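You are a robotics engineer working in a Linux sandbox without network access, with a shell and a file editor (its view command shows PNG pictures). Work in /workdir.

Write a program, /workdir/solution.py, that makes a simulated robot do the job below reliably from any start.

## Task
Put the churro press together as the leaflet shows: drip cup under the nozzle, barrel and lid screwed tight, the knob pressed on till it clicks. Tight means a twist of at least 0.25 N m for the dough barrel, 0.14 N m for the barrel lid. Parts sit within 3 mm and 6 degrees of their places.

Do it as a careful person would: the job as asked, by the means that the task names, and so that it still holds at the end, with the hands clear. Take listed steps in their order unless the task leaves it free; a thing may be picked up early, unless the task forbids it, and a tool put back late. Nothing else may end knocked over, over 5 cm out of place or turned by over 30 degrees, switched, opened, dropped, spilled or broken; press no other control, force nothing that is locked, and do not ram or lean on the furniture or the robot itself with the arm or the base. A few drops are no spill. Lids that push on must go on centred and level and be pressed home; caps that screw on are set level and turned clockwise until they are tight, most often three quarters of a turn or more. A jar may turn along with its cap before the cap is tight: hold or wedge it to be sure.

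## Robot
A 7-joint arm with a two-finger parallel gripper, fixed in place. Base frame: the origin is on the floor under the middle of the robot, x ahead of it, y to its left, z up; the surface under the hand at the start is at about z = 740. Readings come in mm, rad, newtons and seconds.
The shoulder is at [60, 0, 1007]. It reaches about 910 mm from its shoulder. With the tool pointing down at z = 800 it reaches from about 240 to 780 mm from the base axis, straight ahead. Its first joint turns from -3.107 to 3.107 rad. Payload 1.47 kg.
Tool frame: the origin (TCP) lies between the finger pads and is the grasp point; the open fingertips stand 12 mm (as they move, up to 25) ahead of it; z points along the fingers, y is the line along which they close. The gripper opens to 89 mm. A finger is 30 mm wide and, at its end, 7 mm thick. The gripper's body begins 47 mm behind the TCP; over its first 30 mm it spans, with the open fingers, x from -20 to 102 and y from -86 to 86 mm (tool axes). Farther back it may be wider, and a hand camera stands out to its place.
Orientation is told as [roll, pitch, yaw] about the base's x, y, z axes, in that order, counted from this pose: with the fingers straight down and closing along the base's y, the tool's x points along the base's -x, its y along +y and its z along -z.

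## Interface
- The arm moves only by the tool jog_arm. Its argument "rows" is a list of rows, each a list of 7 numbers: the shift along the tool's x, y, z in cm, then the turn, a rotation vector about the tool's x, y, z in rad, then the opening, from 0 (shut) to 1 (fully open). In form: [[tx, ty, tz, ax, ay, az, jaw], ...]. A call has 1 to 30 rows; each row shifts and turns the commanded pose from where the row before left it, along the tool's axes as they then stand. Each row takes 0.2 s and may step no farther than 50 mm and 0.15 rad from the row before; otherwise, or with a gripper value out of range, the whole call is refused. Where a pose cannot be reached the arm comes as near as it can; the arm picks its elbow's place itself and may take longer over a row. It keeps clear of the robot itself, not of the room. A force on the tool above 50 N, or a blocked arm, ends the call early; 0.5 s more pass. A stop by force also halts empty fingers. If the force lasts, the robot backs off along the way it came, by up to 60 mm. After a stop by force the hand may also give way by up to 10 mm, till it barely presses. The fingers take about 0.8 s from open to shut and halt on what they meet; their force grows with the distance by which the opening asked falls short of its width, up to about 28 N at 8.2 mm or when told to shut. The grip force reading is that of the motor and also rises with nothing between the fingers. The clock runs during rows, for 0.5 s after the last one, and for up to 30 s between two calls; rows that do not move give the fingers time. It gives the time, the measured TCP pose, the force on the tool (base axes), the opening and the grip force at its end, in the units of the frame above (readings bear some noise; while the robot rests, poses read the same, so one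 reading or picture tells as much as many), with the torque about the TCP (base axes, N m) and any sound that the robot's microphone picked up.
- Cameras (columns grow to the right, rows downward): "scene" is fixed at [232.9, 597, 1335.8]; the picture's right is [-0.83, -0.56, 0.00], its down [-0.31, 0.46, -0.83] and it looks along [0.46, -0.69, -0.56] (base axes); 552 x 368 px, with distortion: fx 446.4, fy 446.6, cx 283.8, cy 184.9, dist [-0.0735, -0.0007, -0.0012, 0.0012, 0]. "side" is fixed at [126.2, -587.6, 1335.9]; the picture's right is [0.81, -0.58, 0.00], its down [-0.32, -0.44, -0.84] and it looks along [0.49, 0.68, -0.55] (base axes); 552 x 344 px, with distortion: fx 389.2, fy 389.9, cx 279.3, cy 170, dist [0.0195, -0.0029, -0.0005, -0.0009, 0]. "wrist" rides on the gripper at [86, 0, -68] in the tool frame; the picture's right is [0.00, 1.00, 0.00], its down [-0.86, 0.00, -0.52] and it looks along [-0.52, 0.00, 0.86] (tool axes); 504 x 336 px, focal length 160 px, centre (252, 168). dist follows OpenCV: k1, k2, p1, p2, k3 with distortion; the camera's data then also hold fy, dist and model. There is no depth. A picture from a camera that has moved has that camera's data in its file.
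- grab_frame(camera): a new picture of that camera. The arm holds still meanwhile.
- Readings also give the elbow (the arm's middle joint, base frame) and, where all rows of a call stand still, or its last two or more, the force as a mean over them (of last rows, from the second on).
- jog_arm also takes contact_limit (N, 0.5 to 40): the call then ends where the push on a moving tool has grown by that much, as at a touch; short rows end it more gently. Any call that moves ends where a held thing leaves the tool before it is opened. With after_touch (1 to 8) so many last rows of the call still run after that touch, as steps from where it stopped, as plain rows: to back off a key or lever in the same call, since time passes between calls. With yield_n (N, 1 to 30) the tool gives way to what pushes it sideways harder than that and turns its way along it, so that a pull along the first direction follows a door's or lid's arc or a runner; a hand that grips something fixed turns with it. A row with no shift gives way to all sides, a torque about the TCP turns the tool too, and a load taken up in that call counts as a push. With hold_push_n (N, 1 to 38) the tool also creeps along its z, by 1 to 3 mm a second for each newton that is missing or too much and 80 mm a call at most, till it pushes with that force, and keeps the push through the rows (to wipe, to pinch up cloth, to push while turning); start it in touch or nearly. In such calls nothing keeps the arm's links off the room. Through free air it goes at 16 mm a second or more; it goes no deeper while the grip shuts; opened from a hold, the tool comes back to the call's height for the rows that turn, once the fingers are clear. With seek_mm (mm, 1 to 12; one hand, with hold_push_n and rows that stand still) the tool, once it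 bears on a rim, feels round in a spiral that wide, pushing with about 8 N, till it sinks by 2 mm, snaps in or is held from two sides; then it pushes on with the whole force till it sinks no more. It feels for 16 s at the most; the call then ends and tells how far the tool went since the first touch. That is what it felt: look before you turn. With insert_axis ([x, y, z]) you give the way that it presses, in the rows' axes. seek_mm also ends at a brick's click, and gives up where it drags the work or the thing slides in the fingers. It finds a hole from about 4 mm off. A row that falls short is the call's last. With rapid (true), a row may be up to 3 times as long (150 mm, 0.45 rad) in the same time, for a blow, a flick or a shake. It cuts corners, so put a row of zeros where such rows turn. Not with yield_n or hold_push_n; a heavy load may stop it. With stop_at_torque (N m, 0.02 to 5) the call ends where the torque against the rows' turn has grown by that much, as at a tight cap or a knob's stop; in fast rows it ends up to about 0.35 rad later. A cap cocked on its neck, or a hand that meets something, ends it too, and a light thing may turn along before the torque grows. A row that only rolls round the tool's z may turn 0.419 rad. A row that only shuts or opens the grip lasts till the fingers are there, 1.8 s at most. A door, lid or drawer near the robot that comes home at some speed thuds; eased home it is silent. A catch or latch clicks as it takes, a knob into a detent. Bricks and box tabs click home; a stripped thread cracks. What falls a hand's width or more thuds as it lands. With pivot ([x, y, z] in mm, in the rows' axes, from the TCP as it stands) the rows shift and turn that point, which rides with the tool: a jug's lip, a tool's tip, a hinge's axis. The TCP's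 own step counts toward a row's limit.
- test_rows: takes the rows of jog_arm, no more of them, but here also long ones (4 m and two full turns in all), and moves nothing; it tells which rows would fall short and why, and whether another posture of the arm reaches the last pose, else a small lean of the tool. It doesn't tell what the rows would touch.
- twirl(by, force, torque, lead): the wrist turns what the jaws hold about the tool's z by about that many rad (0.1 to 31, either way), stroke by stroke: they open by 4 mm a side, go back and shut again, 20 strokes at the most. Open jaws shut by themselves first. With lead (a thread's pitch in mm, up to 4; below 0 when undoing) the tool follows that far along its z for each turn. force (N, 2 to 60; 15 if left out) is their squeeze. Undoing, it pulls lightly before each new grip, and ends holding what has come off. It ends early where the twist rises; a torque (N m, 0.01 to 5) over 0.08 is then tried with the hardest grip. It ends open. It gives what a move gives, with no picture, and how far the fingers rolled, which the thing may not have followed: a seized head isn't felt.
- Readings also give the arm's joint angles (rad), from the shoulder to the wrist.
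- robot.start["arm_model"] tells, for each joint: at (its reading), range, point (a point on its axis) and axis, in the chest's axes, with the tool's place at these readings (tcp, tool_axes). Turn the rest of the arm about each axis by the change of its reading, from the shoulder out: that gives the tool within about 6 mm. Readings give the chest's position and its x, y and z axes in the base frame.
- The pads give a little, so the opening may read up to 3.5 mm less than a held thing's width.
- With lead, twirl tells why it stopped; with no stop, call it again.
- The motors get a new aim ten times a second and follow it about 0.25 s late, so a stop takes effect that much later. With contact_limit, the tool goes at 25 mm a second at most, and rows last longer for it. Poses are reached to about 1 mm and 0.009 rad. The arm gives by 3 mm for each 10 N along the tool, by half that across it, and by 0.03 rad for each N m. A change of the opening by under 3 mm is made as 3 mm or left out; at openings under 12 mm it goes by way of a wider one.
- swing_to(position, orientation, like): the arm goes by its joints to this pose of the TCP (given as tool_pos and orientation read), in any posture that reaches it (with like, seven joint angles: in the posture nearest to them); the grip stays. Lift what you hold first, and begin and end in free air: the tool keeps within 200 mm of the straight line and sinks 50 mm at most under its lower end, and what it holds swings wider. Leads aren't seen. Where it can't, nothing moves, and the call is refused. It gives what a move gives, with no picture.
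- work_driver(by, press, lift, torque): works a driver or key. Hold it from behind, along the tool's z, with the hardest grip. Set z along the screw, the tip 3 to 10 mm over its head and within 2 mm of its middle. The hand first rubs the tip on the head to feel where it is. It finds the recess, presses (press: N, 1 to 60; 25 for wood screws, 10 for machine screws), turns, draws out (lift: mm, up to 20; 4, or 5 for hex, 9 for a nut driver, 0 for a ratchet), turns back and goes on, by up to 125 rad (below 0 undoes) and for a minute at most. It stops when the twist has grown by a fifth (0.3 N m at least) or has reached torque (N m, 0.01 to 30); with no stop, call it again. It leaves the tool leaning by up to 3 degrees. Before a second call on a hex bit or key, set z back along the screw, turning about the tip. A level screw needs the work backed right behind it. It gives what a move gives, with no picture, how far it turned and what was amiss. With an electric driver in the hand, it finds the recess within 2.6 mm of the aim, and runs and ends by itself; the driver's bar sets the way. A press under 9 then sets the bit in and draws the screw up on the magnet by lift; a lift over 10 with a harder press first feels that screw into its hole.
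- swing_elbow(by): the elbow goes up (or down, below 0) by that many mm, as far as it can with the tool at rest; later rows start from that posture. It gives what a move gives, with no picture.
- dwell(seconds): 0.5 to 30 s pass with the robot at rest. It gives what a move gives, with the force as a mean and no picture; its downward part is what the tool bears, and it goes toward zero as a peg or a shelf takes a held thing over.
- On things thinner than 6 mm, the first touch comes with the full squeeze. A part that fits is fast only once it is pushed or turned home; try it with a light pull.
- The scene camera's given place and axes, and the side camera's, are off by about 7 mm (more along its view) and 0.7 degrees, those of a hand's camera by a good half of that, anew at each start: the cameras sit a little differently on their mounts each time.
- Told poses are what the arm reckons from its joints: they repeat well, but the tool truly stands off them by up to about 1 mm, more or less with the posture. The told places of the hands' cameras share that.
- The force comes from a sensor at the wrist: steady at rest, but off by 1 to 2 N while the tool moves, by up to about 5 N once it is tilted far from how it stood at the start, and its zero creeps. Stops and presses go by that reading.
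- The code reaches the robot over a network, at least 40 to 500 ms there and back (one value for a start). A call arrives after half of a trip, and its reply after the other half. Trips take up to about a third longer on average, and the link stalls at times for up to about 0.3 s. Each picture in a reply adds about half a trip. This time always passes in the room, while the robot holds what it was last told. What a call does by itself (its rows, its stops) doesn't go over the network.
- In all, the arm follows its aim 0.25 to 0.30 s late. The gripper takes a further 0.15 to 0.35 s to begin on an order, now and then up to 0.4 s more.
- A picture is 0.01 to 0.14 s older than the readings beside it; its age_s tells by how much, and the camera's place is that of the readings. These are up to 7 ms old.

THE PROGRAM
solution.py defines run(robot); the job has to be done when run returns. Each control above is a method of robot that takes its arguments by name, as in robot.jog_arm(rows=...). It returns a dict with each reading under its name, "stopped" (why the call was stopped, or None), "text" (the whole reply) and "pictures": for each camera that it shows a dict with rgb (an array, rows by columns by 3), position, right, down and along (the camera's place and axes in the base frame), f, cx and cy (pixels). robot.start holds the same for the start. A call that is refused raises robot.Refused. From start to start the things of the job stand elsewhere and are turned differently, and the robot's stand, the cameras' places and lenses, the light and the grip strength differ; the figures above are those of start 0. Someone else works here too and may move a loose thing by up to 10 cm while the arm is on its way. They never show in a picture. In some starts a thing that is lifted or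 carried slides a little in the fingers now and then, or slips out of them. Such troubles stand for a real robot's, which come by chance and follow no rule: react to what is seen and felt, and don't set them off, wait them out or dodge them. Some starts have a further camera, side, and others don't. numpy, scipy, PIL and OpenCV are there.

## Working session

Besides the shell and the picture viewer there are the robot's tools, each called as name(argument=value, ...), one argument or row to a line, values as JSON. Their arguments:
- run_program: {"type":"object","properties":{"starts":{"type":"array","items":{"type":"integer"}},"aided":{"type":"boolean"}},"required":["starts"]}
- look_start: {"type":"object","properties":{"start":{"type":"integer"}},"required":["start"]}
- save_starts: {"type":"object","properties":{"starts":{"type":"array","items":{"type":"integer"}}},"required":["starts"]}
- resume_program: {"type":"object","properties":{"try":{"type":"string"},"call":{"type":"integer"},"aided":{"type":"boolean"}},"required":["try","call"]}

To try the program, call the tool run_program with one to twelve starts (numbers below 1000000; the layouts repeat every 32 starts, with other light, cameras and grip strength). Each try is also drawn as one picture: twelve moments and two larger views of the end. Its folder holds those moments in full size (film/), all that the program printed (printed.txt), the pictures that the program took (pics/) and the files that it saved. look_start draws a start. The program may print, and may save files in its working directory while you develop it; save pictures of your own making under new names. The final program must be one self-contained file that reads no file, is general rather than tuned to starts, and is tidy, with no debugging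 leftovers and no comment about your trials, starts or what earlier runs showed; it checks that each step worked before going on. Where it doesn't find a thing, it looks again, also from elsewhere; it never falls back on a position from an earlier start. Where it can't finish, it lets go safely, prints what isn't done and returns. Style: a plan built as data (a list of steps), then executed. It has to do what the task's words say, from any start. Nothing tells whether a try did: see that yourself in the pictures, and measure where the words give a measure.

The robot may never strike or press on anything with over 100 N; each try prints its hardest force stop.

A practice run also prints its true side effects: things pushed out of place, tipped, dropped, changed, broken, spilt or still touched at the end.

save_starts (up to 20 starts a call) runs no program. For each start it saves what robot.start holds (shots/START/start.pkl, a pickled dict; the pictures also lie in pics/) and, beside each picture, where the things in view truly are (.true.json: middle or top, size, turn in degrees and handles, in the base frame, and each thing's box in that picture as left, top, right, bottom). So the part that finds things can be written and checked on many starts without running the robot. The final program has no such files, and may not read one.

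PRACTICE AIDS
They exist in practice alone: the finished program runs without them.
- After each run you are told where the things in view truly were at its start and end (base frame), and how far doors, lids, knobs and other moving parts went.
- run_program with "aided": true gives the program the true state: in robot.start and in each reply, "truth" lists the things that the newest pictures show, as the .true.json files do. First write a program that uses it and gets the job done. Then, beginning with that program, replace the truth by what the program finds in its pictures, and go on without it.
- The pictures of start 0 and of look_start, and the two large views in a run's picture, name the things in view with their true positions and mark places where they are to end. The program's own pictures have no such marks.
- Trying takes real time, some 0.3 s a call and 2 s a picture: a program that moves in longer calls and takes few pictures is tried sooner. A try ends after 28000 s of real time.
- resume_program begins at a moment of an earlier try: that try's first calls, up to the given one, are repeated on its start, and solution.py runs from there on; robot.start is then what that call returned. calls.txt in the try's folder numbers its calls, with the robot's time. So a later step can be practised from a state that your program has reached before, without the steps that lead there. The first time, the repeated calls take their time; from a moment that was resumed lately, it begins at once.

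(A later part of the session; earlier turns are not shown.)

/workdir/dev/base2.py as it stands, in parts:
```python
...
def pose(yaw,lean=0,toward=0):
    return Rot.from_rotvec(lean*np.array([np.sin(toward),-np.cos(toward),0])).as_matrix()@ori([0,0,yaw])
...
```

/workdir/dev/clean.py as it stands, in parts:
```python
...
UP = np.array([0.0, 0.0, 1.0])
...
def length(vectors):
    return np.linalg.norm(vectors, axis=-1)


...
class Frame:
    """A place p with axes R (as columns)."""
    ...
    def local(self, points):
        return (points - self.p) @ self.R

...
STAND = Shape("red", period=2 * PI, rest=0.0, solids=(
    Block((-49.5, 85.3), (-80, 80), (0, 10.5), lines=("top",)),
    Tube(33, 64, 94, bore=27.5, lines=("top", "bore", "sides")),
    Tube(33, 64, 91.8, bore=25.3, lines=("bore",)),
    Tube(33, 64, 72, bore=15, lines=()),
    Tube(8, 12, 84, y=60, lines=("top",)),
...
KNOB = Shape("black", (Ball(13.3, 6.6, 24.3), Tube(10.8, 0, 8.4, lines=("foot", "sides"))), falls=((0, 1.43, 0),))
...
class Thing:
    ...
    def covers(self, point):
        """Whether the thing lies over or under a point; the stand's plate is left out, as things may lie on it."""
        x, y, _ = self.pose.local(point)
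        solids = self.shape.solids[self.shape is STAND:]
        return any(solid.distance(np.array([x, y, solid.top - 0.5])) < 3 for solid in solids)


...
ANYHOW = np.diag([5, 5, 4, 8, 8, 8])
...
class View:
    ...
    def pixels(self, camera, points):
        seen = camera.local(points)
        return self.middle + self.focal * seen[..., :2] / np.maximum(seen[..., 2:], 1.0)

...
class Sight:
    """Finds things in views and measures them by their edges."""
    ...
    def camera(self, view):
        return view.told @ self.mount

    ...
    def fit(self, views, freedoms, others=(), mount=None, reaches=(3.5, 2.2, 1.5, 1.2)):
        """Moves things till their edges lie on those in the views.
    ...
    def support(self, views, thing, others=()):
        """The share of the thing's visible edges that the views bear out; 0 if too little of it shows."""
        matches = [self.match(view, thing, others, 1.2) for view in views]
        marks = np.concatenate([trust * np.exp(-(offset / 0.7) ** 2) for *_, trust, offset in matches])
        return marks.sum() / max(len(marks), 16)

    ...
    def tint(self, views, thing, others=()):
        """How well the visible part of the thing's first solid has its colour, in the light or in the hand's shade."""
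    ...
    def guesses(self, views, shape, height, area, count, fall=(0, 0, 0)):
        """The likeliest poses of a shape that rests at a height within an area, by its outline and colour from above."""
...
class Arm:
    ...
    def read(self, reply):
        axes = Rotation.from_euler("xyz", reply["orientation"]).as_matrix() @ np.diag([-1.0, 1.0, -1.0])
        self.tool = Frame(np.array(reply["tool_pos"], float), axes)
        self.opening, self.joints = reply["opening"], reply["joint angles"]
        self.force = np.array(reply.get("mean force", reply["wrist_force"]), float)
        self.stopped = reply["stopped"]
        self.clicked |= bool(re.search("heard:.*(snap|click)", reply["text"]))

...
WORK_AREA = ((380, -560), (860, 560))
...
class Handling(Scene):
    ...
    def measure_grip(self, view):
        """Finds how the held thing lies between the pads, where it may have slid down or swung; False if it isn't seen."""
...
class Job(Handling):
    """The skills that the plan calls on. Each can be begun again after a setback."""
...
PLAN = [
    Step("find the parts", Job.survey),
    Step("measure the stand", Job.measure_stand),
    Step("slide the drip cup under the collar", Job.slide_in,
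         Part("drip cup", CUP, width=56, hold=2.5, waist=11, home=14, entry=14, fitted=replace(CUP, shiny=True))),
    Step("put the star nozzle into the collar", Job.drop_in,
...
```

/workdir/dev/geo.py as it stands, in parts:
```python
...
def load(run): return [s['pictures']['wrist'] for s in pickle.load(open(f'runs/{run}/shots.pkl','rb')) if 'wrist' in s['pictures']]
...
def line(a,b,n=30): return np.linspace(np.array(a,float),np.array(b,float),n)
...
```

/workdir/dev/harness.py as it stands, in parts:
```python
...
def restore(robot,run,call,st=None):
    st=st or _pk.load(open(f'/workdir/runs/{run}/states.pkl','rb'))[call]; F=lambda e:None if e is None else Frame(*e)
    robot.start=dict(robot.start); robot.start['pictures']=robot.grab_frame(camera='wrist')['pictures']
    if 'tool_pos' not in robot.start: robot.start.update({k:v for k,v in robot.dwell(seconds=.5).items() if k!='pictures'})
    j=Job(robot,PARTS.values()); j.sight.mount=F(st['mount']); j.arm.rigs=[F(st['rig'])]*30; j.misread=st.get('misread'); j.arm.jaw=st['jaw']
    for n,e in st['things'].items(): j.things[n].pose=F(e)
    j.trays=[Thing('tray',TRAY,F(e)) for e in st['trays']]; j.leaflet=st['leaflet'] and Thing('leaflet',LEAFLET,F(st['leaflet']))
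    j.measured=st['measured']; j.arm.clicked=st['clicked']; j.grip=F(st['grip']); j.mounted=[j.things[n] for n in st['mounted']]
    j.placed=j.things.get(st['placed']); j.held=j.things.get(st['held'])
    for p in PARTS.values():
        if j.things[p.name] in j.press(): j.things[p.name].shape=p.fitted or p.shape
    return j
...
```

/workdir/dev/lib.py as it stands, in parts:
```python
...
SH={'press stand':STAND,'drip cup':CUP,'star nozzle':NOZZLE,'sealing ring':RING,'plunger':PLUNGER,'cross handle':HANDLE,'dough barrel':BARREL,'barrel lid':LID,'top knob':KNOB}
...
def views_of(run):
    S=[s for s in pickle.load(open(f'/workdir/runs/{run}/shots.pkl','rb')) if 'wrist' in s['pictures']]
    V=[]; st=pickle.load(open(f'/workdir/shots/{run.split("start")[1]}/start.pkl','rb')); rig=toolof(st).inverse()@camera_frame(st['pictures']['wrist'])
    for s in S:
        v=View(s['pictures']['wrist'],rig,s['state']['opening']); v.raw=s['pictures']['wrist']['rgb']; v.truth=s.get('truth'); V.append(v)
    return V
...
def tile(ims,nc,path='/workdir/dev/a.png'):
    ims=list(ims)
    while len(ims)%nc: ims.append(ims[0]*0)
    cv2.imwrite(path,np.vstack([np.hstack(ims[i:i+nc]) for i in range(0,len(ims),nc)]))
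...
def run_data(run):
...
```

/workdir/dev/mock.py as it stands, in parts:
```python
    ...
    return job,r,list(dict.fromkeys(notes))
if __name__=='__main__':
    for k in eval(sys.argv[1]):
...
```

```bash
cd /workdir && awk '/== present sealing ring/{f=1} /== present dough/{f=0} f' runs/037_start1/log.txt | head -32 | cut -c1-230; echo ......; awk '/== present plunger/{f=1} /== present barrel lid/{f=0} f' runs/037_start1/log.txt | cut -c1-230
```

```text
== present sealing ring
== pick sealing ring
#86 jog_3  t170.3 [618.5, -27.4, 950.7] [-0.002, 0.002, 3.094] F[-0.3, 0.0, -0.1] o88.7 g0.0  
#87 jog_15  t174.2 [585.1, 167.8, 950.5] [-0.004, 0.002, -1.551] F[0.1, 0.0, 0.0] o88.7 g0.1  
#88 jog_2  t176.1 [584.2, 167.9, 945.1] [0.0, -0.005, -1.552] F[-0.3, -0.2, 0.0] o70.9 g0.0  
#89 PIC 20
     confirm sealing ring ok 0.77/0.56 [585.  167.7 750.9] y0.1 tilt0.0 d[ 0.4 -0.1 -0.9] err[-0.  -0.3 -1.1] true[585.0, 168.0, 755.0] y-90 tilt0
     confirm dough barrel ok 0.75/0.68 [706.4 250.4 742.4] y-1.3 tilt0.0 d[ 0.6  0.7 -0.5] err[ 1.4  0.4 -1.6] true[705.0, 250.0, 799.0] y-90 tilt0
     confirm plunger ok 0.66/0.59 [705.1 165.2 743.8] y0.0 tilt0.0 d[ 0.4  0.3 -0.7] err[ 0.1  0.2 -0.2] true[705.0, 165.0, 827.0] y-90 tilt0
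#90 jog_5  t178.8 [585.6, 167.8, 794.7] [0.002, 0.0, -1.553] F[-0.3, 0.1, -0.3] o70.9 g0.1  
#91 PIC 21
     confirm sealing ring ok 0.59/0.74 [585.2 168.  751.1] y0.1 tilt0.0 d[0.3 0.3 0.2] err[ 0.2 -0.  -0.9] true[585.0, 168.0, 755.0] y-90 tilt0
#92 jog_5 {'contact_limit': 5.0} t181.3 [585.6, 168.1, 775.6] [0.002, 0.0, -1.553] F[-0.2, 0.0, 0.0] o70.9 g0.0  
#93 jog_1  t183.1 [586.0, 167.9, 776.0] [0.004, 0.0, -1.553] F[0.06, -0.15, 0.38] o38.8 g2.1  
#94 jog_4  t184.8 [585.7, 168.4, 800.8] [0.002, 0.0, -1.553] F[0.0, 0.0, -0.3] o37.6 g0.2  
#95 PIC 22
     confirm sealing ring FAILED 0.28/0.26 0.30/0.29 0.29/0.29 0.21/0.46 0.23/0.46 [586.  169.3 776.7] y91.1 tilt0.1 d[0. 0. 0.] err[ 1.   1.3 24.7] true[585.0, 168.0, 755.0] y-91 tilt0
!!!! SETBACK the sealing ring did not come up with the hand
== recover sealing ring
#96 PIC 23
     confirm sealing ring FAILED 0.24/0.24 0.31/0.30 0.30/0.29 0.21/0.46 0.23/0.47 [585.9 169.3 776.7] y91.1 tilt0.1 d[0. 0. 0.] err[ 0.9  1.3 24.7] true[585.0, 168.0, 755.0] y-91 tilt0
#97 jog_1  t188.0 [585.7, 168.4, 800.6] [0.002, 0.0, -1.553] F[-0.22, -0.08, -0.21] o51.7 g0.0  
#98 jog_4  t189.7 [585.7, 167.6, 830.4] [0.002, 0.0, -1.553] F[-0.5, 0.0, -0.2] o51.7 g0.1  
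== measure_stand 
== present sealing ring
== pick sealing ring
== find 
#99 jog_15  t193.6 [571.4, 190.2, 985.4] [0.0, 0.339, 3.14] F[-0.3, -0.2, -0.3] o88.3 g0.1  
#100 PIC 24
#101 jog_6  t196.3 [569.7, -0.7, 984.8] [-0.005, 0.335, 3.138] F[-0.2, 0.0, -0.1] o88.3 g0.1  
#102 PIC 25
#103 jog_6  t199.0 [569.3, -190.9, 985.5] [0.005, 0.339, 3.141] F[-0.1, 0.0, -0.2] o88.3 g0.0  
......
== present plunger
== pick plunger
#156 jog_6  t351.5 [703.0, 165.1, 976.0] [-0.002, -0.002, -2.889] F[-0.4, -0.2, 0.3] o88.7 g0.1  
#157 jog_2  t353.4 [703.7, 164.5, 948.1] [0.002, 0.004, -2.888] F[-0.4, -0.1, -0.1] o31.9 g0.2  
#158 PIC 40
     confirm plunger ok 0.64/0.55 [704.3 165.5 744.3] y0.0 tilt0.0 d[0.4 0.7 1.2] err[-0.7  0.5  0.3] true[705.0, 165.0, 827.0] y-90 tilt0
#159 jog_2  t356.4 [704.7, 165.0, 948.9] [0.002, 0.004, -2.888] F[-0.5, 0.1, -0.2] o31.9 g0.0  
#160 PIC 41
     confirm plunger ok 0.62/0.52 [704.3 165.5 744.8] y0.0 tilt0.0 d[ 0.  -0.   0.5] err[-0.7  0.5  0.8] true[705.0, 165.0, 827.0] y-90 tilt0
#161 jog_2  t358.3 [704.1, 166.0, 949.2] [0.002, 0.004, -2.888] F[-0.4, 0.0, -0.2] o31.9 g0.1  
#162 jog_16 {'contact_limit': 5.0} t362.4 [704.2, 165.5, 886.7] [0.002, 0.004, -2.888] F[-0.3, -0.1, -0.2] o31.9 g0.0  
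#163 jog_1  t364.1 [704.1, 165.5, 886.6] [0.002, 0.004, -2.888] F[-0.24, -0.26, 0.05] o9.7 g27.8  
#164 jog_4  t365.9 [704.5, 165.8, 912.0] [0.002, 0.004, -2.888] F[-0.2, -0.1, -0.9] o9.7 g28.0  
#165 PIC 42
     confirm plunger ok 0.74/0.74 0.73/0.74 0.66/0.74 0.62/0.60 0.53/0.60 [704.6 165.6 769.4] y14.3 tilt0.1 d[0.6 0.3 0. ] err[-0.6  0.5  0.3] true[705.0, 165.0, 852.0] y-90 tilt0
#166 jog_8  t369.2 [657.8, 153.4, 1102.1] [-0.007, -0.002, -2.889] F[-0.6, -0.2, -0.8] o9.7 g27.3  
#167 jog_8  t371.7 [631.0, -28.0, 1101.5] [0.004, 0.002, 3.086] F[-0.5, -0.2, -1.3] o9.7 g27.4  
#168 jog_2  t373.0 [631.5, -29.1, 1101.5] [0.003, 0.002, 3.096] F[-0.5, -0.2, -1.1] o9.7 g28.0  
#169 PIC 43
     confirm plunger ok 0.71/0.76 0.68/0.76 0.61/0.76 0.55/0.71 0.54/0.49 [631.5 -29.3 958.8] y-2.7 tilt0.6 d[-0.2  0.1 -0.2] err[ 0.4  0.8 -0.2] true[632.0, -30.0, 1042.0] y-107 tilt0
     confirm press ok 0.50/0.39 [653.3 -29.1 739.8] y179.8 tilt0.0 d[ 0.1  0.3 -0.2] err[ 0.3  0.9 -0.2] true[635.0, -30.0, 787.0] y-90 tilt0
#170 jog_4  t375.6 [650.2, -29.7, 1083.5] [-0.005, 0.014, 3.096] F[-0.4, -0.4, -0.8] o9.7 g28.0  
#171 PIC 44
     confirm plunger ok 0.67/0.79 0.63/0.79 0.58/0.79 0.56/0.62 0.58/0.42 [652.2 -28.8 941.2] y-2.7 tilt0.4 d[ 0.2 -0.   0.2] err[1.4 0.6 0.2] true[651.0, -30.0, 1024.0] y-107 tilt1
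#172 jog_2  t377.7 [650.9, -30.4, 1079.7] [-0.005, 0.014, 3.094] F[-0.3, 0.0, -1.1] o9.7 g28.2  
== insert plunger
#173 jog_8 {'contact_limit': 4.0} t380.2 [650.9, -30.1, 1070.9] [-0.005, 0.014, 3.096] F[-0.5, -0.2, -1.1] o9.7 g27.7  
#174 jog_25 {'contact_limit': 4.0} t386.1 [649.9, -30.0, 970.4] [-0.005, 0.014, 3.096] F[-0.3, -0.3, -1.1] o9.7 g27.8  
#175 jog_6 {'contact_limit': 4.0} t387.9 [650.7, -29.5, 970.3] [-0.005, 0.016, 3.096] F[0.1, -0.3, 0.3] o9.7 g28.0 stopped in row 5: the force on the tool changed by as much as was asked; the commanded pose now lies on the row's l
#176 PIC 45
     confirm plunger FAILED 0.48/0.00 0.53/0.00 0.53/0.00 0.47/0.00 0.45/0.00 [652.6 -28.8 827.5] y-2.7 tilt0.4 d[0. 0. 0.] err[0.5 0.7 3.5] true[652.0, -30.0, 907.0] y-107 tilt1
#177 jog_5 {'hold_push_n': 8, 'seek_mm': 3} t406.1 [650.7, -28.3, 969.6] [0.002, 0.025, 3.079] F[0.06, -0.29, 6.75] o9.7 g28.5  ['the tool went since the first touch: [-0.6, 1.4, -0.6]']
#178 jog_6 {'contact_limit': 4.0} t408.1 [650.8, -27.8, 969.7] [0.005, 0.03, 3.089] F[0.1, -1.7, 0.3] o9.7 g28.1 stopped in row 5: the force on the tool changed by as much as was asked; the commanded pose now lies on the row's lin
#179 PIC 46
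     confirm plunger FAILED 0.45/0.00 0.51/0.00 0.49/0.00 0.38/0.00 0.41/0.00 [654.6 -28.3 827.2] y-3.1 tilt0.9 d[0. 0. 0.] err[1.4 1.2 3.1] true[652.0, -29.0, 907.0] y-106 tilt1
#180 jog_2  t410.1 [649.7, -26.7, 976.6] [-0.003, 0.021, 3.087] F[0.1, -2.8, -1.2] o9.7 g28.0  
#181 PIC 47
     confirm plunger FAILED 0.29/0.00 0.32/0.00 0.30/0.00 0.26/0.00 0.28/0.00 [652.3 -26.3 834. ] y-3.2 tilt0.4 d[0. 0. 0.] err[-0.2  1.3  3. ] true[652.0, -28.0, 914.0] y-107 tilt2
#182 jog_2  t412.2 [649.8, -28.9, 976.0] [-0.01, 0.017, 3.089] F[-0.3, -0.7, -1.1] o9.7 g28.3  
#183 jog_2  t413.5 [650.8, -31.3, 977.2] [-0.014, 0.016, 3.089] F[-0.7, 0.0, -1.2] o9.7 g28.0  
#184 jog_2 {'contact_limit': 4.0} t414.8 [651.1, -31.6, 971.4] [-0.012, 0.018, 3.089] F[0.0, -0.4, -1.0] o9.7 g27.5  
#185 jog_7 {'contact_limit': 4.0} t416.9 [651.4, -31.3, 970.0] [-0.012, 0.019, 3.089] F[0.1, -0.2, 0.0] o9.7 g28.5 stopped in row 6: the force on the tool changed by as much as was asked; the commanded pose now lies on the row's l
#186 PIC 48
     confirm plunger FAILED 0.46/0.00 0.54/0.00 0.51/0.00 0.45/0.00 0.35/0.00 [654.3 -29.5 827.2] y-3.1 tilt0.8 d[0. 0. 0.] err[0.8 1.4 3.2] true[653.0, -32.0, 907.0] y-107 tilt1
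#187 jog_5 {'hold_push_n': 8, 'seek_mm': 5} t435.1 [652.8, -35.9, 969.3] [-0.026, 0.029, 3.091] F[-0.6, -0.1, 6.79] o10.1 g28.5  ['the tool went since the first touch: [0.8, -4.7, -0.4]']
#188 jog_5 {'contact_limit': 4.0} t436.9 [652.7, -35.5, 969.2] [-0.028, 0.03, 3.091] F[-0.5, 0.8, 0.2] o10.1 g27.5 stopped in row 5: the force on the tool changed by as much as was asked; the commanded pose now lies on the row's l
#189 PIC 49
     confirm plunger FAILED 0.51/0.00 0.55/0.00 0.35/0.00 0.40/0.00 0.37/0.00 [656.9 -31.5 826.8] y-3.0 tilt1.9 d[0. 0. 0.] err[1.6 0.1 1.7] true[654.0, -34.0, 908.0] y-104 tilt3
#190 jog_2  t438.9 [652.5, -34.3, 976.6] [-0.016, 0.033, 3.093] F[-0.7, 2.8, -1.0] o10.1 g27.5  
#191 PIC 50
     confirm plunger FAILED 0.41/0.02 0.46/0.01 0.39/0.00 0.39/0.00 0.32/0.00 [657.3 -32.1 834. ] y-2.9 tilt1.5 d[0. 0. 0.] err[ 1.6 -0.4  2. ] true[654.0, -33.0, 915.0] y-105 tilt2
#192 jog_2  t440.9 [651.1, -31.3, 976.4] [0.007, 0.024, 3.095] F[0.6, 1.8, -1.1] o10.1 g28.0  
#193 jog_2  t442.3 [649.4, -28.8, 976.4] [0.012, 0.014, 3.093] F[0.8, 0.2, -0.9] o9.7 g27.8  
#194 jog_2  t443.6 [651.3, -28.1, 976.5] [0.016, 0.009, 3.093] F[-1.0, 0.1, -0.9] o9.7 g28.0  
#195 jog_2  t444.9 [650.6, -29.5, 976.6] [0.0, 0.018, 3.093] F[-1.0, -0.4, -1.0] o9.7 g28.5  
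#196 jog_2 {'contact_limit': 4.0} t446.2 [651.1, -29.6, 972.1] [0.0, 0.019, 3.093] F[-0.4, -0.3, -1.0] o9.7 g27.6  
#197 jog_8 {'contact_limit': 4.0} t448.3 [651.5, -29.3, 968.7] [0.0, 0.019, 3.093] F[-0.5, -0.3, 0.5] o9.7 g27.8 stopped in row 6: the force on the tool changed by as much as was asked; the commanded pose now lies on the row's lin
#198 PIC 51
     confirm plunger FAILED 0.53/0.00 0.61/0.00 0.56/0.00 0.49/0.00 0.41/0.00 [654.2 -29.3 826.3] y-3.0 tilt0.3 d[0. 0. 0.] err[0.8 0.6 2.3] true[653.0, -30.0, 907.0] y-105 tilt0
#199 jog_5 {'hold_push_n': 8, 'seek_mm': 7} t466.6 [645.8, -29.9, 968.2] [0.0, 0.03, 3.093] F[-0.25, -0.11, 6.73] o9.7 g27.7  ['the tool went since the first touch: [-6.0, -0.5, -0.3]']
#200 jog_4 {'contact_limit': 4.0} t468.4 [647.0, -29.6, 968.2] [0.0, 0.032, 3.093] F[-0.4, -0.1, 0.6] o9.7 g28.3 stopped in row 4: the force on the tool changed by as much as was asked; the commanded pose now lies on the row's lin
== let_go 
#201 jog_1  t470.1 [647.0, -29.7, 968.2] [0.0, 0.032, 3.093] F[-0.36, -0.19, 0.1] o27.9 g0.1  
#202 jog_6  t472.2 [647.2, -29.6, 1024.2] [0.0, 0.032, 3.093] F[-0.4, -0.3, -0.2] o27.9 g0.1  
== inspect plunger
#203 jog_2  t474.2 [618.8, -27.9, 1032.2] [-0.002, -0.002, 3.093] F[-0.4, 0.1, 0.0] o88.7 g0.1  
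#204 PIC 52
     confirm press ok 0.57/0.39 [653.  -29.3 739.7] y179.7 tilt0.0 d[-0.2  0.1 -0.3] err[ 0.   0.8 -0.3] true[635.0, -30.0, 787.0] y-90 tilt0
     confirm plunger ok 0.52/0.68 [653.  -29.1 824. ] y-2.9 tilt0.6 d[0.3 0.2 0. ] err[-0.3  1.1  0. ] true[653.0, -31.0, 907.0] y-104 tilt0
```

```bash
cd /workdir && cat > dev/t1.py <<'E'
exec(open('/workdir/dev/lib.py').read())
V,F=run_data('037_start2')
ims=[cv2.resize(V[k].raw[...,::-1],None,fx=1.5,fy=1.5,interpolation=cv2.INTER_CUBIC) for k in (67,71)]
ims+=[cv2.resize(V[k].raw[90:202,168:336,::-1],None,fx=4.5,fy=4.5,interpolation=cv2.INTER_CUBIC) for k in (61,63)]
tile(ims,2)
E
python dev/t1.py; grep -n -B12 -A6 'left the tool' runs/037_start5/log.txt | cut -c1-200 | head -60
```

```text
85-#51 PIC 13
86-     confirm star nozzle ok 0.82/0.34 [564.6 348.4 743.6] y-0.0 tilt0.0 d[ 0.2 -0.6  0.6] err[-0.4 -0.6 -0.4] true[565.0, 349.0, 753.0] y-84 tilt0
87-     confirm sealing ring ok 0.78/0.40 [573.9 261.5 751.1] y-0.0 tilt0.0 d[ 0.3 -0.9 -0.6] err[-0.1 -0.5 -0.9] true[574.0, 262.0, 755.0] y-84 tilt0
88-     confirm dough barrel ok 0.82/0.75 [685.7 355.5 742.9] y-0.0 tilt0.0 d[ 0.6 -1.7  0.3] err[ 0.7 -0.5 -1.1] true[685.0, 356.0, 799.0] y-84 tilt0
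89-     confirm plunger ok 0.73/0.69 [694.  270.7 743. ] y0.0 tilt0.0 d[ 0.8 -0.6 -0.7] err[ 0.  -1.3 -1. ] true[694.0, 272.0, 827.0] y-84 tilt0
90-#52 jog_5  t109.9 [563.8, 348.2, 797.8] [-0.002, 0.0, -1.537] F[0.3, 0.4, 0.3] o70.8 g0.0  
91-#53 PIC 14
92-     confirm star nozzle ok 0.75/0.73 [564.9 348.9 744.4] y-0.0 tilt0.0 d[0.3 0.4 0.9] err[-0.1 -0.1  0.4] true[565.0, 349.0, 753.0] y-84 tilt0
93-#54 jog_2  t111.8 [564.3, 349.0, 798.3] [-0.002, 0.0, -1.537] F[0.2, 0.2, 0.3] o70.8 g0.1  
94-#55 jog_2  t113.1 [565.4, 348.3, 798.3] [-0.002, 0.0, -1.537] F[0.3, 0.3, -0.1] o70.8 g0.1  
95-#56 jog_6 {'contact_limit': 5.0} t115.2 [565.4, 348.8, 775.2] [0.0, 0.0, -1.537] F[0.4, 0.1, 0.3] o70.8 g0.1  
96-#57 jog_1  t117.3 [565.5, 348.6, 774.8] [0.0, 0.0, -1.537] F[0.29, 0.27, 0.05] o48.7 g27.3  
97:#58 jog_4  t119.0 [565.0, 348.0, 800.3] [-0.002, -0.005, -1.538] F[0.2, 0.2, -0.3] o38.0 g0.3 stopped in row 4: the held thing left the tool; the commanded pose is now the measured one 
98:!!!! SETBACK the arm was stopped: stopped in row 4: the held thing left the tool; the commanded pose is now the measured one
99-== recover star nozzle
100-#59 PIC 15
101-     confirm star nozzle FAILED 0.32/0.28 0.30/0.31 0.29/0.33 0.24/0.39 0.22/0.48 [565.1 348.2 769.5] y91.9 tilt0.3 d[0. 0. 0.] err[ 1.1 -0.8 25.5] true[564.0, 349.0, 753.0] y-82 tilt0
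102-#60 jog_1  t121.6 [564.9, 348.1, 800.1] [-0.002, -0.005, -1.538] F[0.36, 0.31, 0.1] o51.6 g0.0  
103-#61 jog_4  t123.3 [564.7, 348.5, 830.3] [-0.002, -0.005, -1.538] F[0.6, 0.4, 0.1] o51.6 g0.0  
104-== measure_stand 
```

View /workdir/dev/a.png

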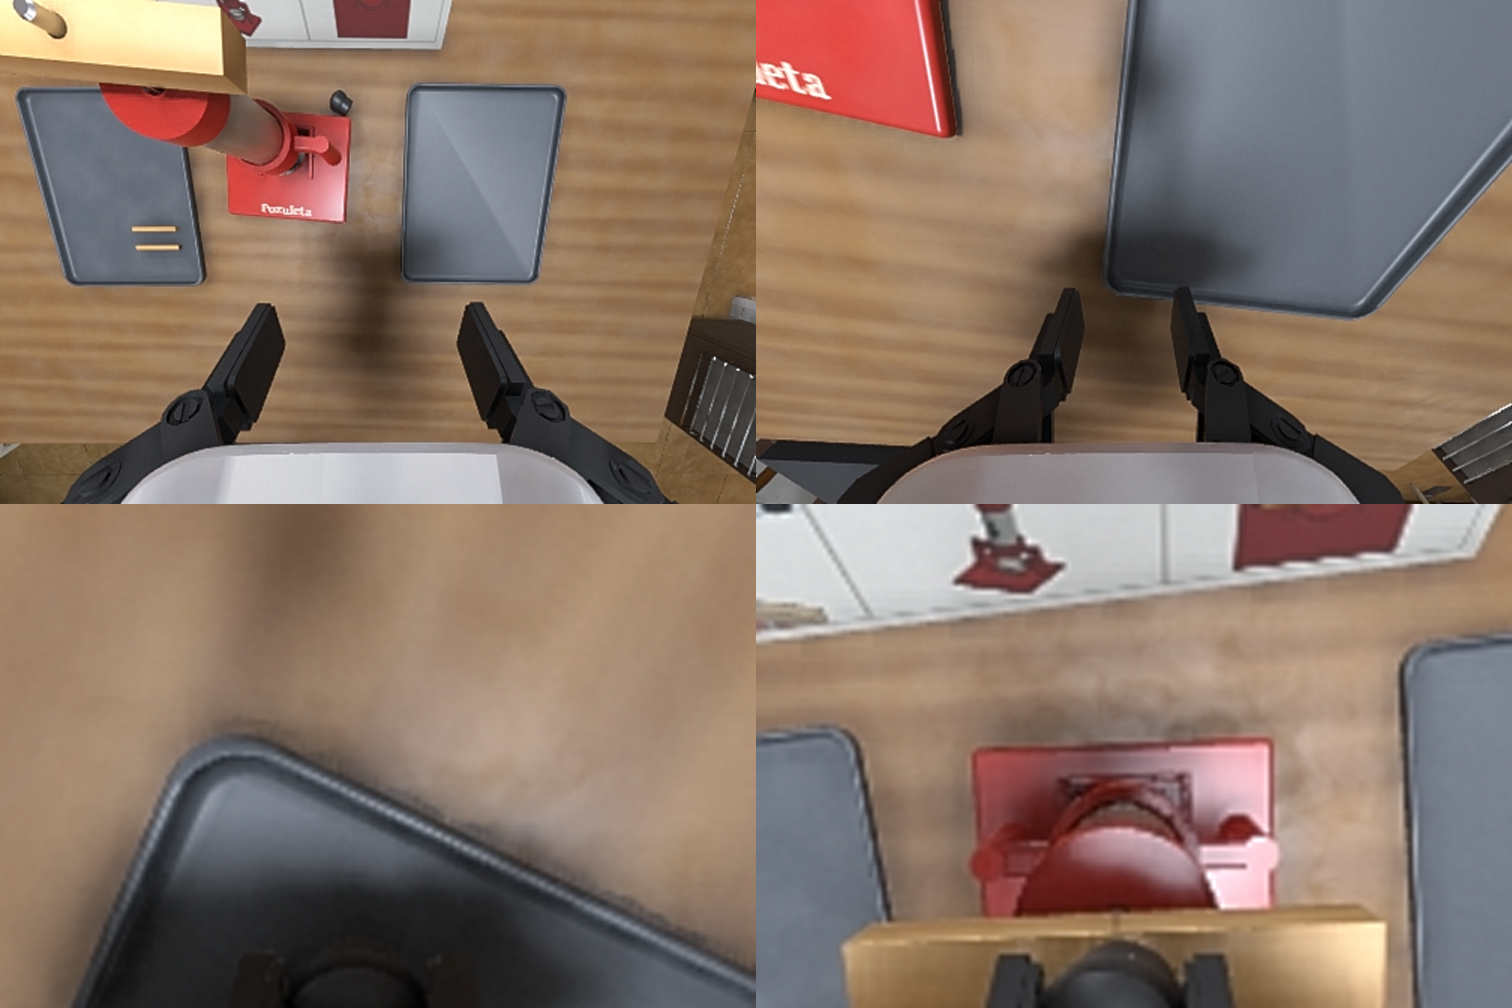

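```bash
cd /workdir && ls runs | tr '\n' ' ' | tail -c 900; cat > dev/grip.py <<'E'
# replay measure_grip over the held episodes of aided runs; errors in (forward, side, up)
exec(open('/workdir/dev/lib.py').read())
PARTS={s.part.name:s.part for s in PLAN if s.part}
class A: pass
def episodes(run):
    V,F=run_data(run); ST=pickle.load(open(f'/workdir/runs/{run}/states.pkl','rb')); S=pickle.load(open(f'/workdir/runs/{run}/shots.pkl','rb'))
    ep=[]; last=None
    for k,(v,s) in enumerate(zip(V,S)):
        if v is None: continue
        st=ST.get(v.call-1)
        name=st and st['held']
        if name!=last and ep: yield ep; ep=[]
        last=name
        if name: ep.append((k,v,st,s['state']['opening']))
    if ep: yield ep
def replay(ep):
    F=lambda e:None if e is None else Frame(*e)
    j=Job.__new__(Job); j.arm=A(); j.sight=Sight(); out=[]
    j.things={n:Thing(n,p.shape) for n,p in PARTS.items()}; j.stand=j.things['stand']=Thing('stand',STAND)
    st=ep[0][2]; j.held=j.things[st['held']]; j.grip=F(st['grip']); j.misread=None; j.taken=j.grip
    for k,v,st,op in ep:
        j.sight.mount=F(st['mount']); j.arm.opening=op
        for n,e in st['things'].items(): j.things[n].pose=F(e)
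        j.held.pose=v.tool@j.grip
        ok=j.measure_grip(v); t=[t for t in v.truth or [] if t['name']==j.held.name]
        if not t: continue
        t=t[0]; e=j.held.pose((0,0,j.held.shape.height/2))-t['centre']; y=v.tool.R[:,1]; f=np.cross(y,UP); f*=np.sign(f@v.tool.R[:,0])
        out.append((k,ok,np.array([e@f,e@y,e[2]]),np.degrees(j.held.pose.tilt),t['tilt'],np.arcsin(v.tool.R[2,0]),v.tool.p[2]-t['centre'][2]))
    return j.held.name,out
if __name__=='__main__':
  R={}
  for d in sorted(sum((glob.glob(f'/workdir/runs/{p}*') for p in sys.argv[1].split(',')),[])):
    run=d.split('/')[-1]
    for ep in episodes(run):
        if len(sys.argv)>2 and not any(w in ep[0][2]['held'] for w in sys.argv[2].split(',')): continue
        n,out=replay(ep); out=out[:3]
        if len(out)==3: R.setdefault(n,[]).append((run,out))
  for n,L in R.items():
    E=np.array([o[-1][2] for r,o in L]); print(f"{n:14} n{len(L)} mean{E.mean(0)} sd{E.std(0)} max{np.abs(E).max(0)}")
    for r,o in L:
        if np.abs(o[-1][2]).max()>2.0 or not all(x[1] for x in o): print('    ',r,f'lean{o[0][5]:.2f}',*[f"[{x[0]}{'' if x[1] else ' FAIL'} {x[2].round(1)} t{x[3]:.0f}/{x[4]} h{x[6]:.0f}]" for x in o])
E
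time python dev/grip.py 030,037
```

```text
003_start0 004_start0 005_start0 006_start0 007_start0 008_start0 009_start0 009_start1 009_start14 009_start17 009_start2 009_start20 009_start21 009_start3 009_start5 009_start6 009_start7 009_start9 010_start1 011_start1 012_start1 013_start1 014_start1 015_start1 016_start1 017_start1 018_start1 019_start1 020_start1 021_start1 022_start1 023_start1 024_start1 025_start1 026_start1 026_start3 027_start0 027_start2 027_start3 027_start5 027_start6 027_start9 028_start14 028_start17 028_start18 028_start20 028_start21 028_start23 028_start29 028_start7 029_start0 029_start20 029_start21 029_start7 030_start0 030_start14 030_start17 030_start18 030_start20 030_start7 031_start0 032_start0 033_start0 034_start0 035_start0 036_start1 036_start10 036_start12 036_start4 037_start1 037_start2 037_start3 037_start4 037_start5 037_start6 037_start8 037_start9 Traceback (most recent call last):
  File "/workdir/dev/grip.py", line 34, in <module>
    for ep in episodes(run):
              ~~~~~~~~^^^^^
  File "/workdir/dev/grip.py", line 6, in episodes
    V,F=run_data(run); ST=pickle.load(open(f'/workdir/runs/{run}/states.pkl','rb')); S=pickle.load(open(f'/workdir/runs/{run}/shots.pkl','rb'))
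                                      ~~~~^^^^^^^^^^^^^^^^^^^^^^^^^^^^^^^^^^^^^^^^
FileNotFoundError: [Errno 2] No such file or directory: '/workdir/runs/030_start14/states.pkl'

real	0m2.019s
user	0m1.587s
sys	0m0.282s
```

```bash
cd /workdir && ls runs/030_start14 runs/037_start2; ls runs/0*/states.pkl | wc -l; time python dev/grip.py 037
```

```text
runs/030_start14:
calls.txt
film
film.png
fits.pkl
log.txt
pics
printed.txt
shots.pkl
solution.py
start.pkl

runs/037_start2:
calls.txt
film
film.png
fits.pkl
log.txt
pics
printed.txt
shots.pkl
solution.py
start.pkl
states.pkl
15
drip cup       n8 mean[-0.42 -0.18 -0.21] sd[0.58 0.58 0.31] max[1.33 1.17 0.61]
star nozzle    n8 mean[-0.24 -0.12  0.15] sd[0.5  0.38 0.41] max[1.08 0.82 0.81]
sealing ring   n8 mean[-0.22 -0.05 -0.14] sd[0.37 0.4  0.26] max[0.71 0.74 0.48]
dough barrel   n8 mean[ 0.08 -0.17 -0.16] sd[0.66 0.61 0.42] max[1.17 1.04 0.67]
plunger        n8 mean[0.85 0.05 0.09] sd[0.79 0.47 0.39] max[2.68 0.75 0.95]
     037_start3 lean-0.00 [35 [1.5 0.5 0.4] t1/0 h61] [36 [1.5 0.4 0.5] t0/0 h61] [37 [2.7 0.5 0.2] t1/0 h60]
barrel lid     n8 mean[-0.2  -0.35  0.01] sd[0.44 0.46 0.36] max[0.77 1.3  0.64]
cross handle   n7 mean[-0.16 -0.08 -0.16] sd[0.49 0.26 0.42] max[1.11 0.52 0.93]
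top knob       n7 mean[-1.24  0.02 -1.61] sd[1.59 0.55 2.41] max[4.08 1.08 6.8 ]
     037_start2 lean0.36 [61 [-3.3 -0.1 -3. ] t0/0 h19] [62 [-4.8 -0.9 -6.5] t1/7 h18] [63 [-4.1 -1.1 -6.8] t0/6 h18]
     037_start9 lean0.24 [57 [-4.1  0.2 -3.5] t1/0 h19] [58 [-1.4  0.3 -3.8] t1/0 h19] [59 [-3.3  0.8 -3.5] t1/1 h19]
real	0m40.183s
user	0m39.495s
sys	0m0.448s
```

```bash
cd /workdir && grep -n -m1 -B14 -A8 'no clear way' runs/037_start2/log.txt | cut -c1-200; cat > dev/t1.py <<'E'
exec(open('/workdir/dev/lib.py').read())
V,F=run_data('037_start2')
f=[f for f in F if f['kind']=='search' and f['k']==69][0]; S=f['S']; views=f['views']; others=[t for n,t in f['T'].items() if n!='top knob']
k=Thing('k',KNOB)
for fall,h in (((0,0,0),744),(KNOB.falls[0],742)):
    for p in S.guesses(views,KNOB,h,WORK_AREA,5,fall):
        g=replace(k,pose=p); S.fit(views,{g:ANYHOW},others,reaches=(5,5,3.5,2.2,1.5))
        print(fall,p((0,0,12)),g.pose((0,0,12)),np.degrees(g.pose.tilt).round(),round(S.support(views,g,others),2),round(S.tint(views,g,others),2),[o.name for o in others if o.covers(p.p)])
E
python dev/t1.py
```

```text
464-     search top knob FAILED 0.14/0.05 0.32/0.36 0.12/0.01 0.20/0.28 0.26/0.32
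465-#307 jog_2  t593.2 [570.6, 189.6, 1030.3] [0.002, 0.342, 3.141] F[0.1, -0.1, 0.6] o88.8 g0.1  
466-#308 jog_4  t594.6 [479.8, 189.5, 1029.9] [0.002, 0.342, 3.141] F[0.4, -0.2, 0.4] o88.8 g0.1  
467-#309 jog_2  t595.7 [479.9, 190.7, 984.9] [-0.005, 0.335, 3.14] F[0.1, -0.1, 0.4] o88.8 g0.0  
468-#310 PIC 80
469-#311 jog_3  t597.1 [479.5, 190.5, 1030.5] [0.002, 0.34, 3.142] F[0.1, -0.2, 0.5] o88.8 g0.1  
470-#312 jog_6  t598.9 [480.8, -0.3, 1030.1] [-0.002, 0.34, -3.141] F[0.4, -0.4, 1.0] o88.8 g0.1  
471-#313 jog_3  t600.2 [479.7, 0.4, 984.1] [-0.002, 0.339, -3.14] F[0.4, -0.1, 0.6] o88.8 g0.0  
472-#314 PIC 81
473-#315 jog_3  t601.6 [479.2, 0.4, 1030.3] [-0.002, 0.339, -3.141] F[0.4, 0.0, 0.4] o88.8 g0.1  
474-#316 jog_6  t603.5 [480.4, -191.1, 1029.9] [-0.002, 0.339, -3.141] F[0.2, -0.1, 0.4] o88.8 g0.0  
475-#317 jog_2  t604.5 [479.6, -189.5, 985.2] [0.007, 0.335, -3.138] F[0.3, -0.3, 0.7] o88.8 g0.1  
476-#318 PIC 82
477-     search top knob ok 0.62/0.26 0.12/0.01 0.24/0.16 0.40/0.10 0.51/0.09 0.44/0.18 [ 750.6 -146.4  743.8] y-0.0 tilt1.3  err[-4.4 -0.1  3.9] true[755.0, -146.0, 752.0] y-36 tilt80
478:!!!! SETBACK there is no clear way
479-== recover top knob
480-#319 jog_1  t610.7 [479.7, -189.5, 985.5] [0.007, 0.335, -3.138] F[0.28, -0.15, 0.64] o88.8 g0.0  
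481-#320 jog_4  t612.2 [479.9, -189.1, 1015.6] [0.0, 0.342, -3.14] F[0.2, -0.1, 0.2] o88.8 g0.0  
482-== measure_stand 
483-== present top knob
484-== pick top knob
485-#321 jog_2  t614.5 [480.2, -189.1, 1029.8] [0.0, 0.342, -3.14] F[0.5, -0.1, 0.5] o88.8 g0.1  
486-#322 jog_7  t616.8 [699.6, -136.5, 1029.1] [-0.003, -0.002, 2.73] F[0.0, -0.3, 0.0] o88.8 g0.0  
(0, 0, 0) [430.   6. 756.] [431.61   4.79 755.23] 0.0 0.16 0.05 []
(0, 0, 0) [ 536. -238.  756.] [ 533.6  -238.41  754.9 ] 3.0 0.43 0.36 []
(0, 0, 0) [476. 348. 756.] [470.68 348.6  757.92] 1.0 0.14 0.01 []
(0, 0, 0) [ 756. -408.  756.] [ 757.49 -403.11  753.27] 1.0 0.14 0.27 []
(0, 0, 0) [ 532. -404.  756.] [ 530.92 -398.84  755.46] 1.0 0.25 0.26 []
(0, 1.43, 0) [587.49  96.   755.93] [586.27  98.77 755.34] 80.0 0.5 0.12 []
(0, 1.43, 0) [ 532.5  -243.92  755.93] [ 536.18 -243.38  754.35] 84.0 0.44 0.35 []
(0, 1.43, 0) [583.49 120.   755.93] [581.19 123.29 752.52] 83.0 0.51 0.11 []
(0, 1.43, 0) [583.49 108.   755.93] [581.35 104.05 754.41] 83.0 0.53 0.14 []
(0, 1.43, 0) [576.48  93.83 755.93] [582.08  95.88 753.99] 84.0 0.47 0.16 []
```

```bash
cd /workdir && cat > dev/fallen.py <<'E'
exec(open('/workdir/dev/lib.py').read())
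def fallen_data(run):
    V,F=run_data(run); last=max(i for i,v in enumerate(V) if v is None); T={}
    for v in V[last+1:]:
        for t in v.truth or []: T[t['name']]=t
    return V[:3],V[last+1:last+10],V[last+10:],F[-1]['S'],T,F
def crop(S,v,c,r=45,out=300):
    cam=S.camera(v); p=v.pixels(cam,np.array(c,float)); h=r*v.focal/cam.local(np.array(c,float))[2]
    M=np.array([[out/2/h,0,out/2-p[0]*out/2/h],[0,out/2/h,out/2-p[1]*out/2/h]]); return cv2.warpAffine(v.raw[...,::-1],M,(out,out),flags=cv2.INTER_CUBIC)
E
cat > dev/t1.py <<'E'
exec(open('/workdir/dev/fallen.py').read())
ims=[]
for run in ('036_start1','036_start4','036_start10','036_start12'):
    first,over,close,S,T,F=fallen_data(run)
    print(run,{n.split()[-1]:(t['centre'],t['tilt']) for n,t in T.items() if n in SH})
    for n,r in (('dough barrel',75),('barrel lid',45),('plunger',100),('top knob',28)):
        c=np.array(T[n]['centre']) if n in T else np.array([600,0,750.])
        v=min(close,key=lambda v:length(v.tool.p-c-110*UP)); ims.append(crop(S,v,c,r,330))
tile(ims,4)
E
python dev/t1.py
```

```text
036_start1 {'stand': ([636.0, -30.0, 787.0], 0), 'cup': ([509.0, -109.0, 749.0], 0), 'nozzle': ([527.0, 90.0, 750.0], 8), 'ring': ([537.0, 161.0, 755.0], 0), 'plunger': ([685.0, 83.0, 753.0], 96), 'handle': ([551.0, -109.0, 749.0], 0), 'barrel': ([586.0, 154.0, 772.0], 94), 'lid': ([592.0, -51.0, 763.0], 180), 'knob': ([727.0, -270.0, 756.0], 0)}
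036_start4 {}
036_start10 {'stand': ([636.0, -30.0, 787.0], 0), 'cup': ([570.0, -228.0, 753.0], 0), 'nozzle': ([577.0, 79.0, 749.0], 0), 'ring': ([574.0, 160.0, 755.0], 0), 'plunger': ([616.0, 7.0, 760.0], 91), 'handle': ([608.0, -145.0, 762.0], 1), 'barrel': ([466.0, 141.0, 772.0], 98), 'lid': ([533.0, -210.0, 768.0], 166), 'knob': ([727.0, -270.0, 756.0], 0)}
036_start12 {'stand': ([636.0, -30.0, 787.0], 0), 'cup': ([566.0, -231.0, 753.0], 0), 'nozzle': ([605.0, 76.0, 749.0], 0), 'ring': ([484.0, 44.0, 743.0], 180), 'plunger': ([545.0, -10.0, 753.0], 96), 'handle': ([587.0, -136.0, 763.0], 1), 'barrel': ([463.0, 138.0, 25.0], 90), 'lid': ([502.0, -183.0, 758.0], 161), 'knob': ([727.0, -270.0, 756.0], 0)}
```

View /workdir/dev/a.png

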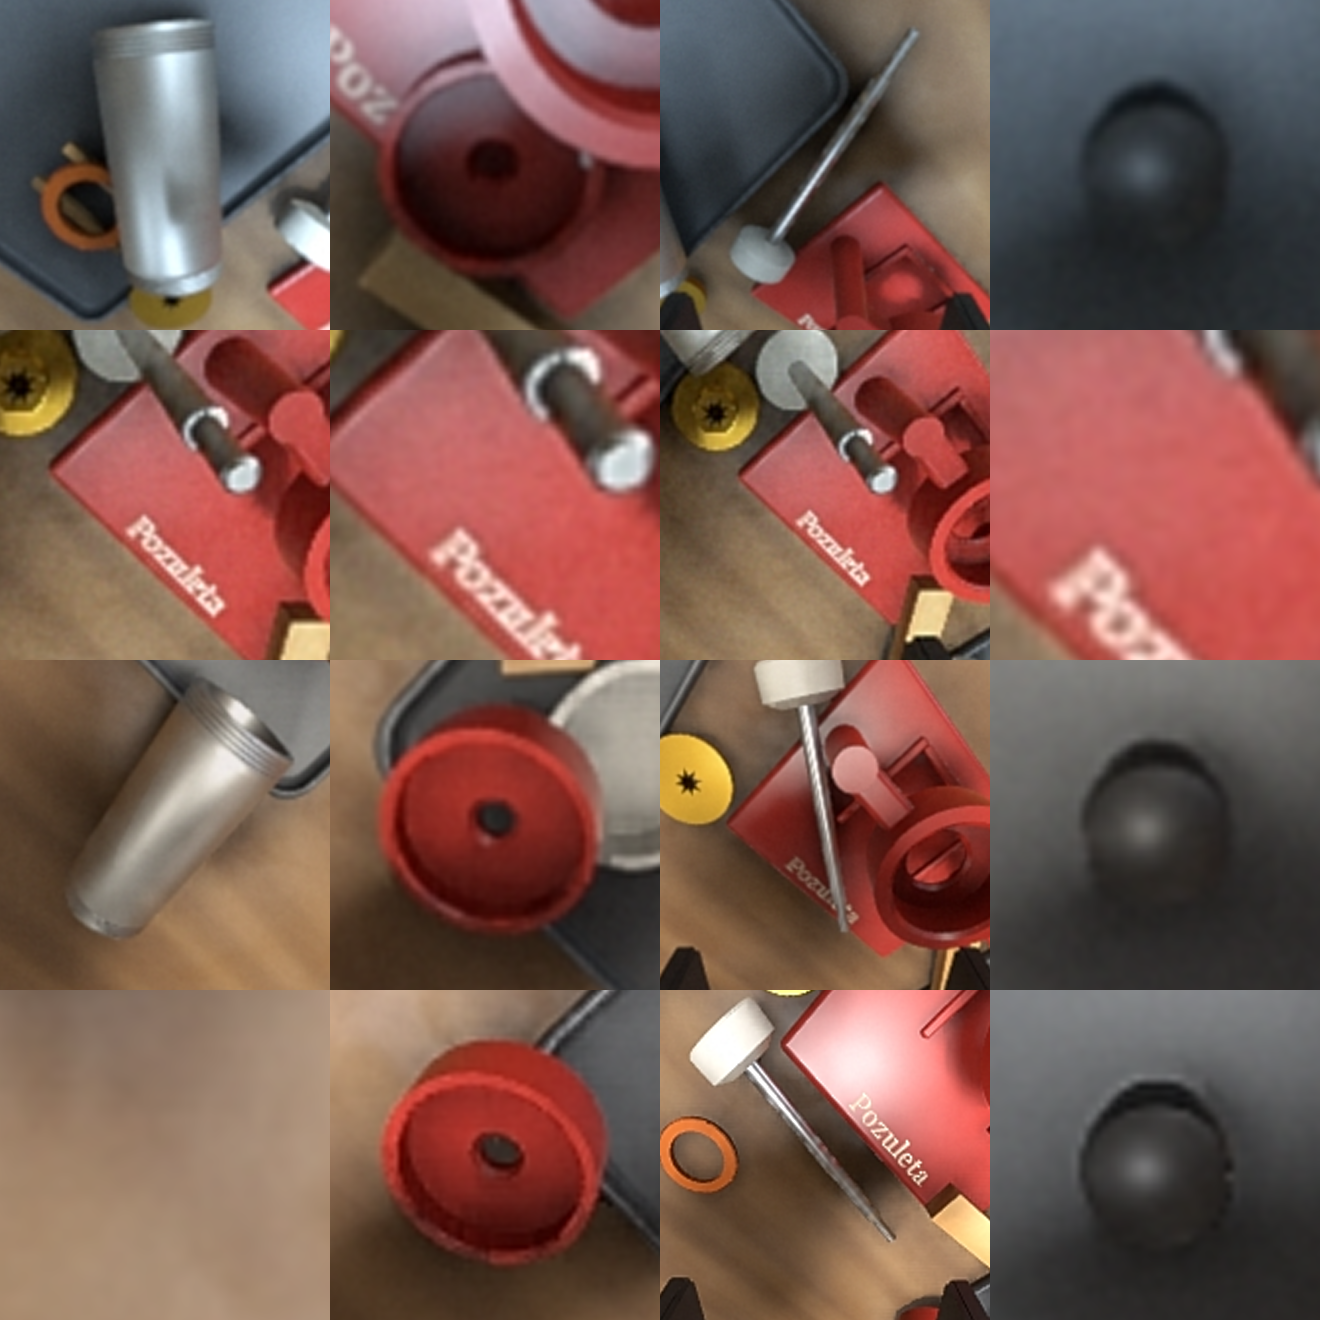

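```bash
cd /workdir && cat > dev/t1.py <<'E'
exec(open('/workdir/dev/fallen.py').read())
# unrolled barrel surfaces (upright, from close views of ordinary runs), z up
ims=[]
for run in ('037_start1','037_start2','037_start4','037_start5','037_start8','037_start9','030_start20','030_start0'):
    V,F=run_data(run)
    L=[f for f in F if f['name']=='dough barrel' and f['ok'] and f['kind']=='confirm' and len(f['views'])==1 and f['T']['dough barrel'].pose.p[2]<750]
    def rate(f):
        d=f['S'].camera(f['views'][0]).p-f['T']['dough barrel'].pose((0,0,100)); return length(d)/np.hypot(*d[:2])*length(d)
    f=min(L,key=rate); v=f['views'][0]; S=f['S']; P=f['T']['dough barrel'].pose; e=P.local(S.camera(v).p); a0=np.arctan2(e[1],e[0])
    a,z=np.meshgrid(a0+np.linspace(-1.1,1.1,160),np.arange(115,-5,-.2)); pts=np.stack([24.5*np.cos(a),24.5*np.sin(a),z],-1)
    im=cv2.remap(v.raw[...,::-1].copy(),v.pixels(S.camera(v),P(pts)).astype(np.float32),None,cv2.INTER_CUBIC)
    for h in range(0,111,10): cv2.line(im,(0,int((115-h)*5)),(8,int((115-h)*5)),(0,255,0),1)
    ims.append(im); print(run,e.round())
top=np.hstack(ims)
first,over,close,S,T,F=fallen_data('036_start4')
row=[crop(S,v,(577,80,752),40,320) for v in sorted(close,key=lambda v:length(v.tool.p-(577,80,860)))[:2]]
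for run in ('036_start1','036_start10'):
    first,over,close,S,T,F=fallen_data(run); c=np.array(T['dough barrel']['centre']); v=min(close,key=lambda v:length(v.tool.p-c-200*UP)); row.append(crop(S,v,c,75,320))
cv2.imwrite('dev/a.png',np.vstack([top,np.hstack(row)]))
E
python dev/t1.py; cat runs/036_start4/printed.txt
```

```text
037_start1 [ 74.  48. 213.]
037_start2 [ 84.  38. 219.]
037_start4 [ 78.  46. 223.]
037_start5 [ 27.  66. 219.]
037_start8 [ 77.  39. 215.]
037_start9 [ 69.  51. 216.]
030_start20 [ 44.  64. 236.]
030_start0 [ 71.  46. 212.]
barrel [601.  62.] 119 [([655.0, 154.0, 773.0], 95)]
plunger [588.  67.] 219 [([592.0, 79.0, 823.0], 0)]
lid [ 515. -202.] 275 [([443.0, -202.0, 749.0], 180)]
handle [ 584. -122.] 275 [([572.0, -131.0, 763.0], 179)]
knob [ 644. -126.] 275 [([652.0, -354.0, 756.0], 0)]
cup [ 567. -168.] 119 [([572.0, -185.0, 760.0], 17)]
nozzle [548.  84.] 119 []
ring the fingers met something over the sealing ring
calls 209 pics 68 cpu 30
```

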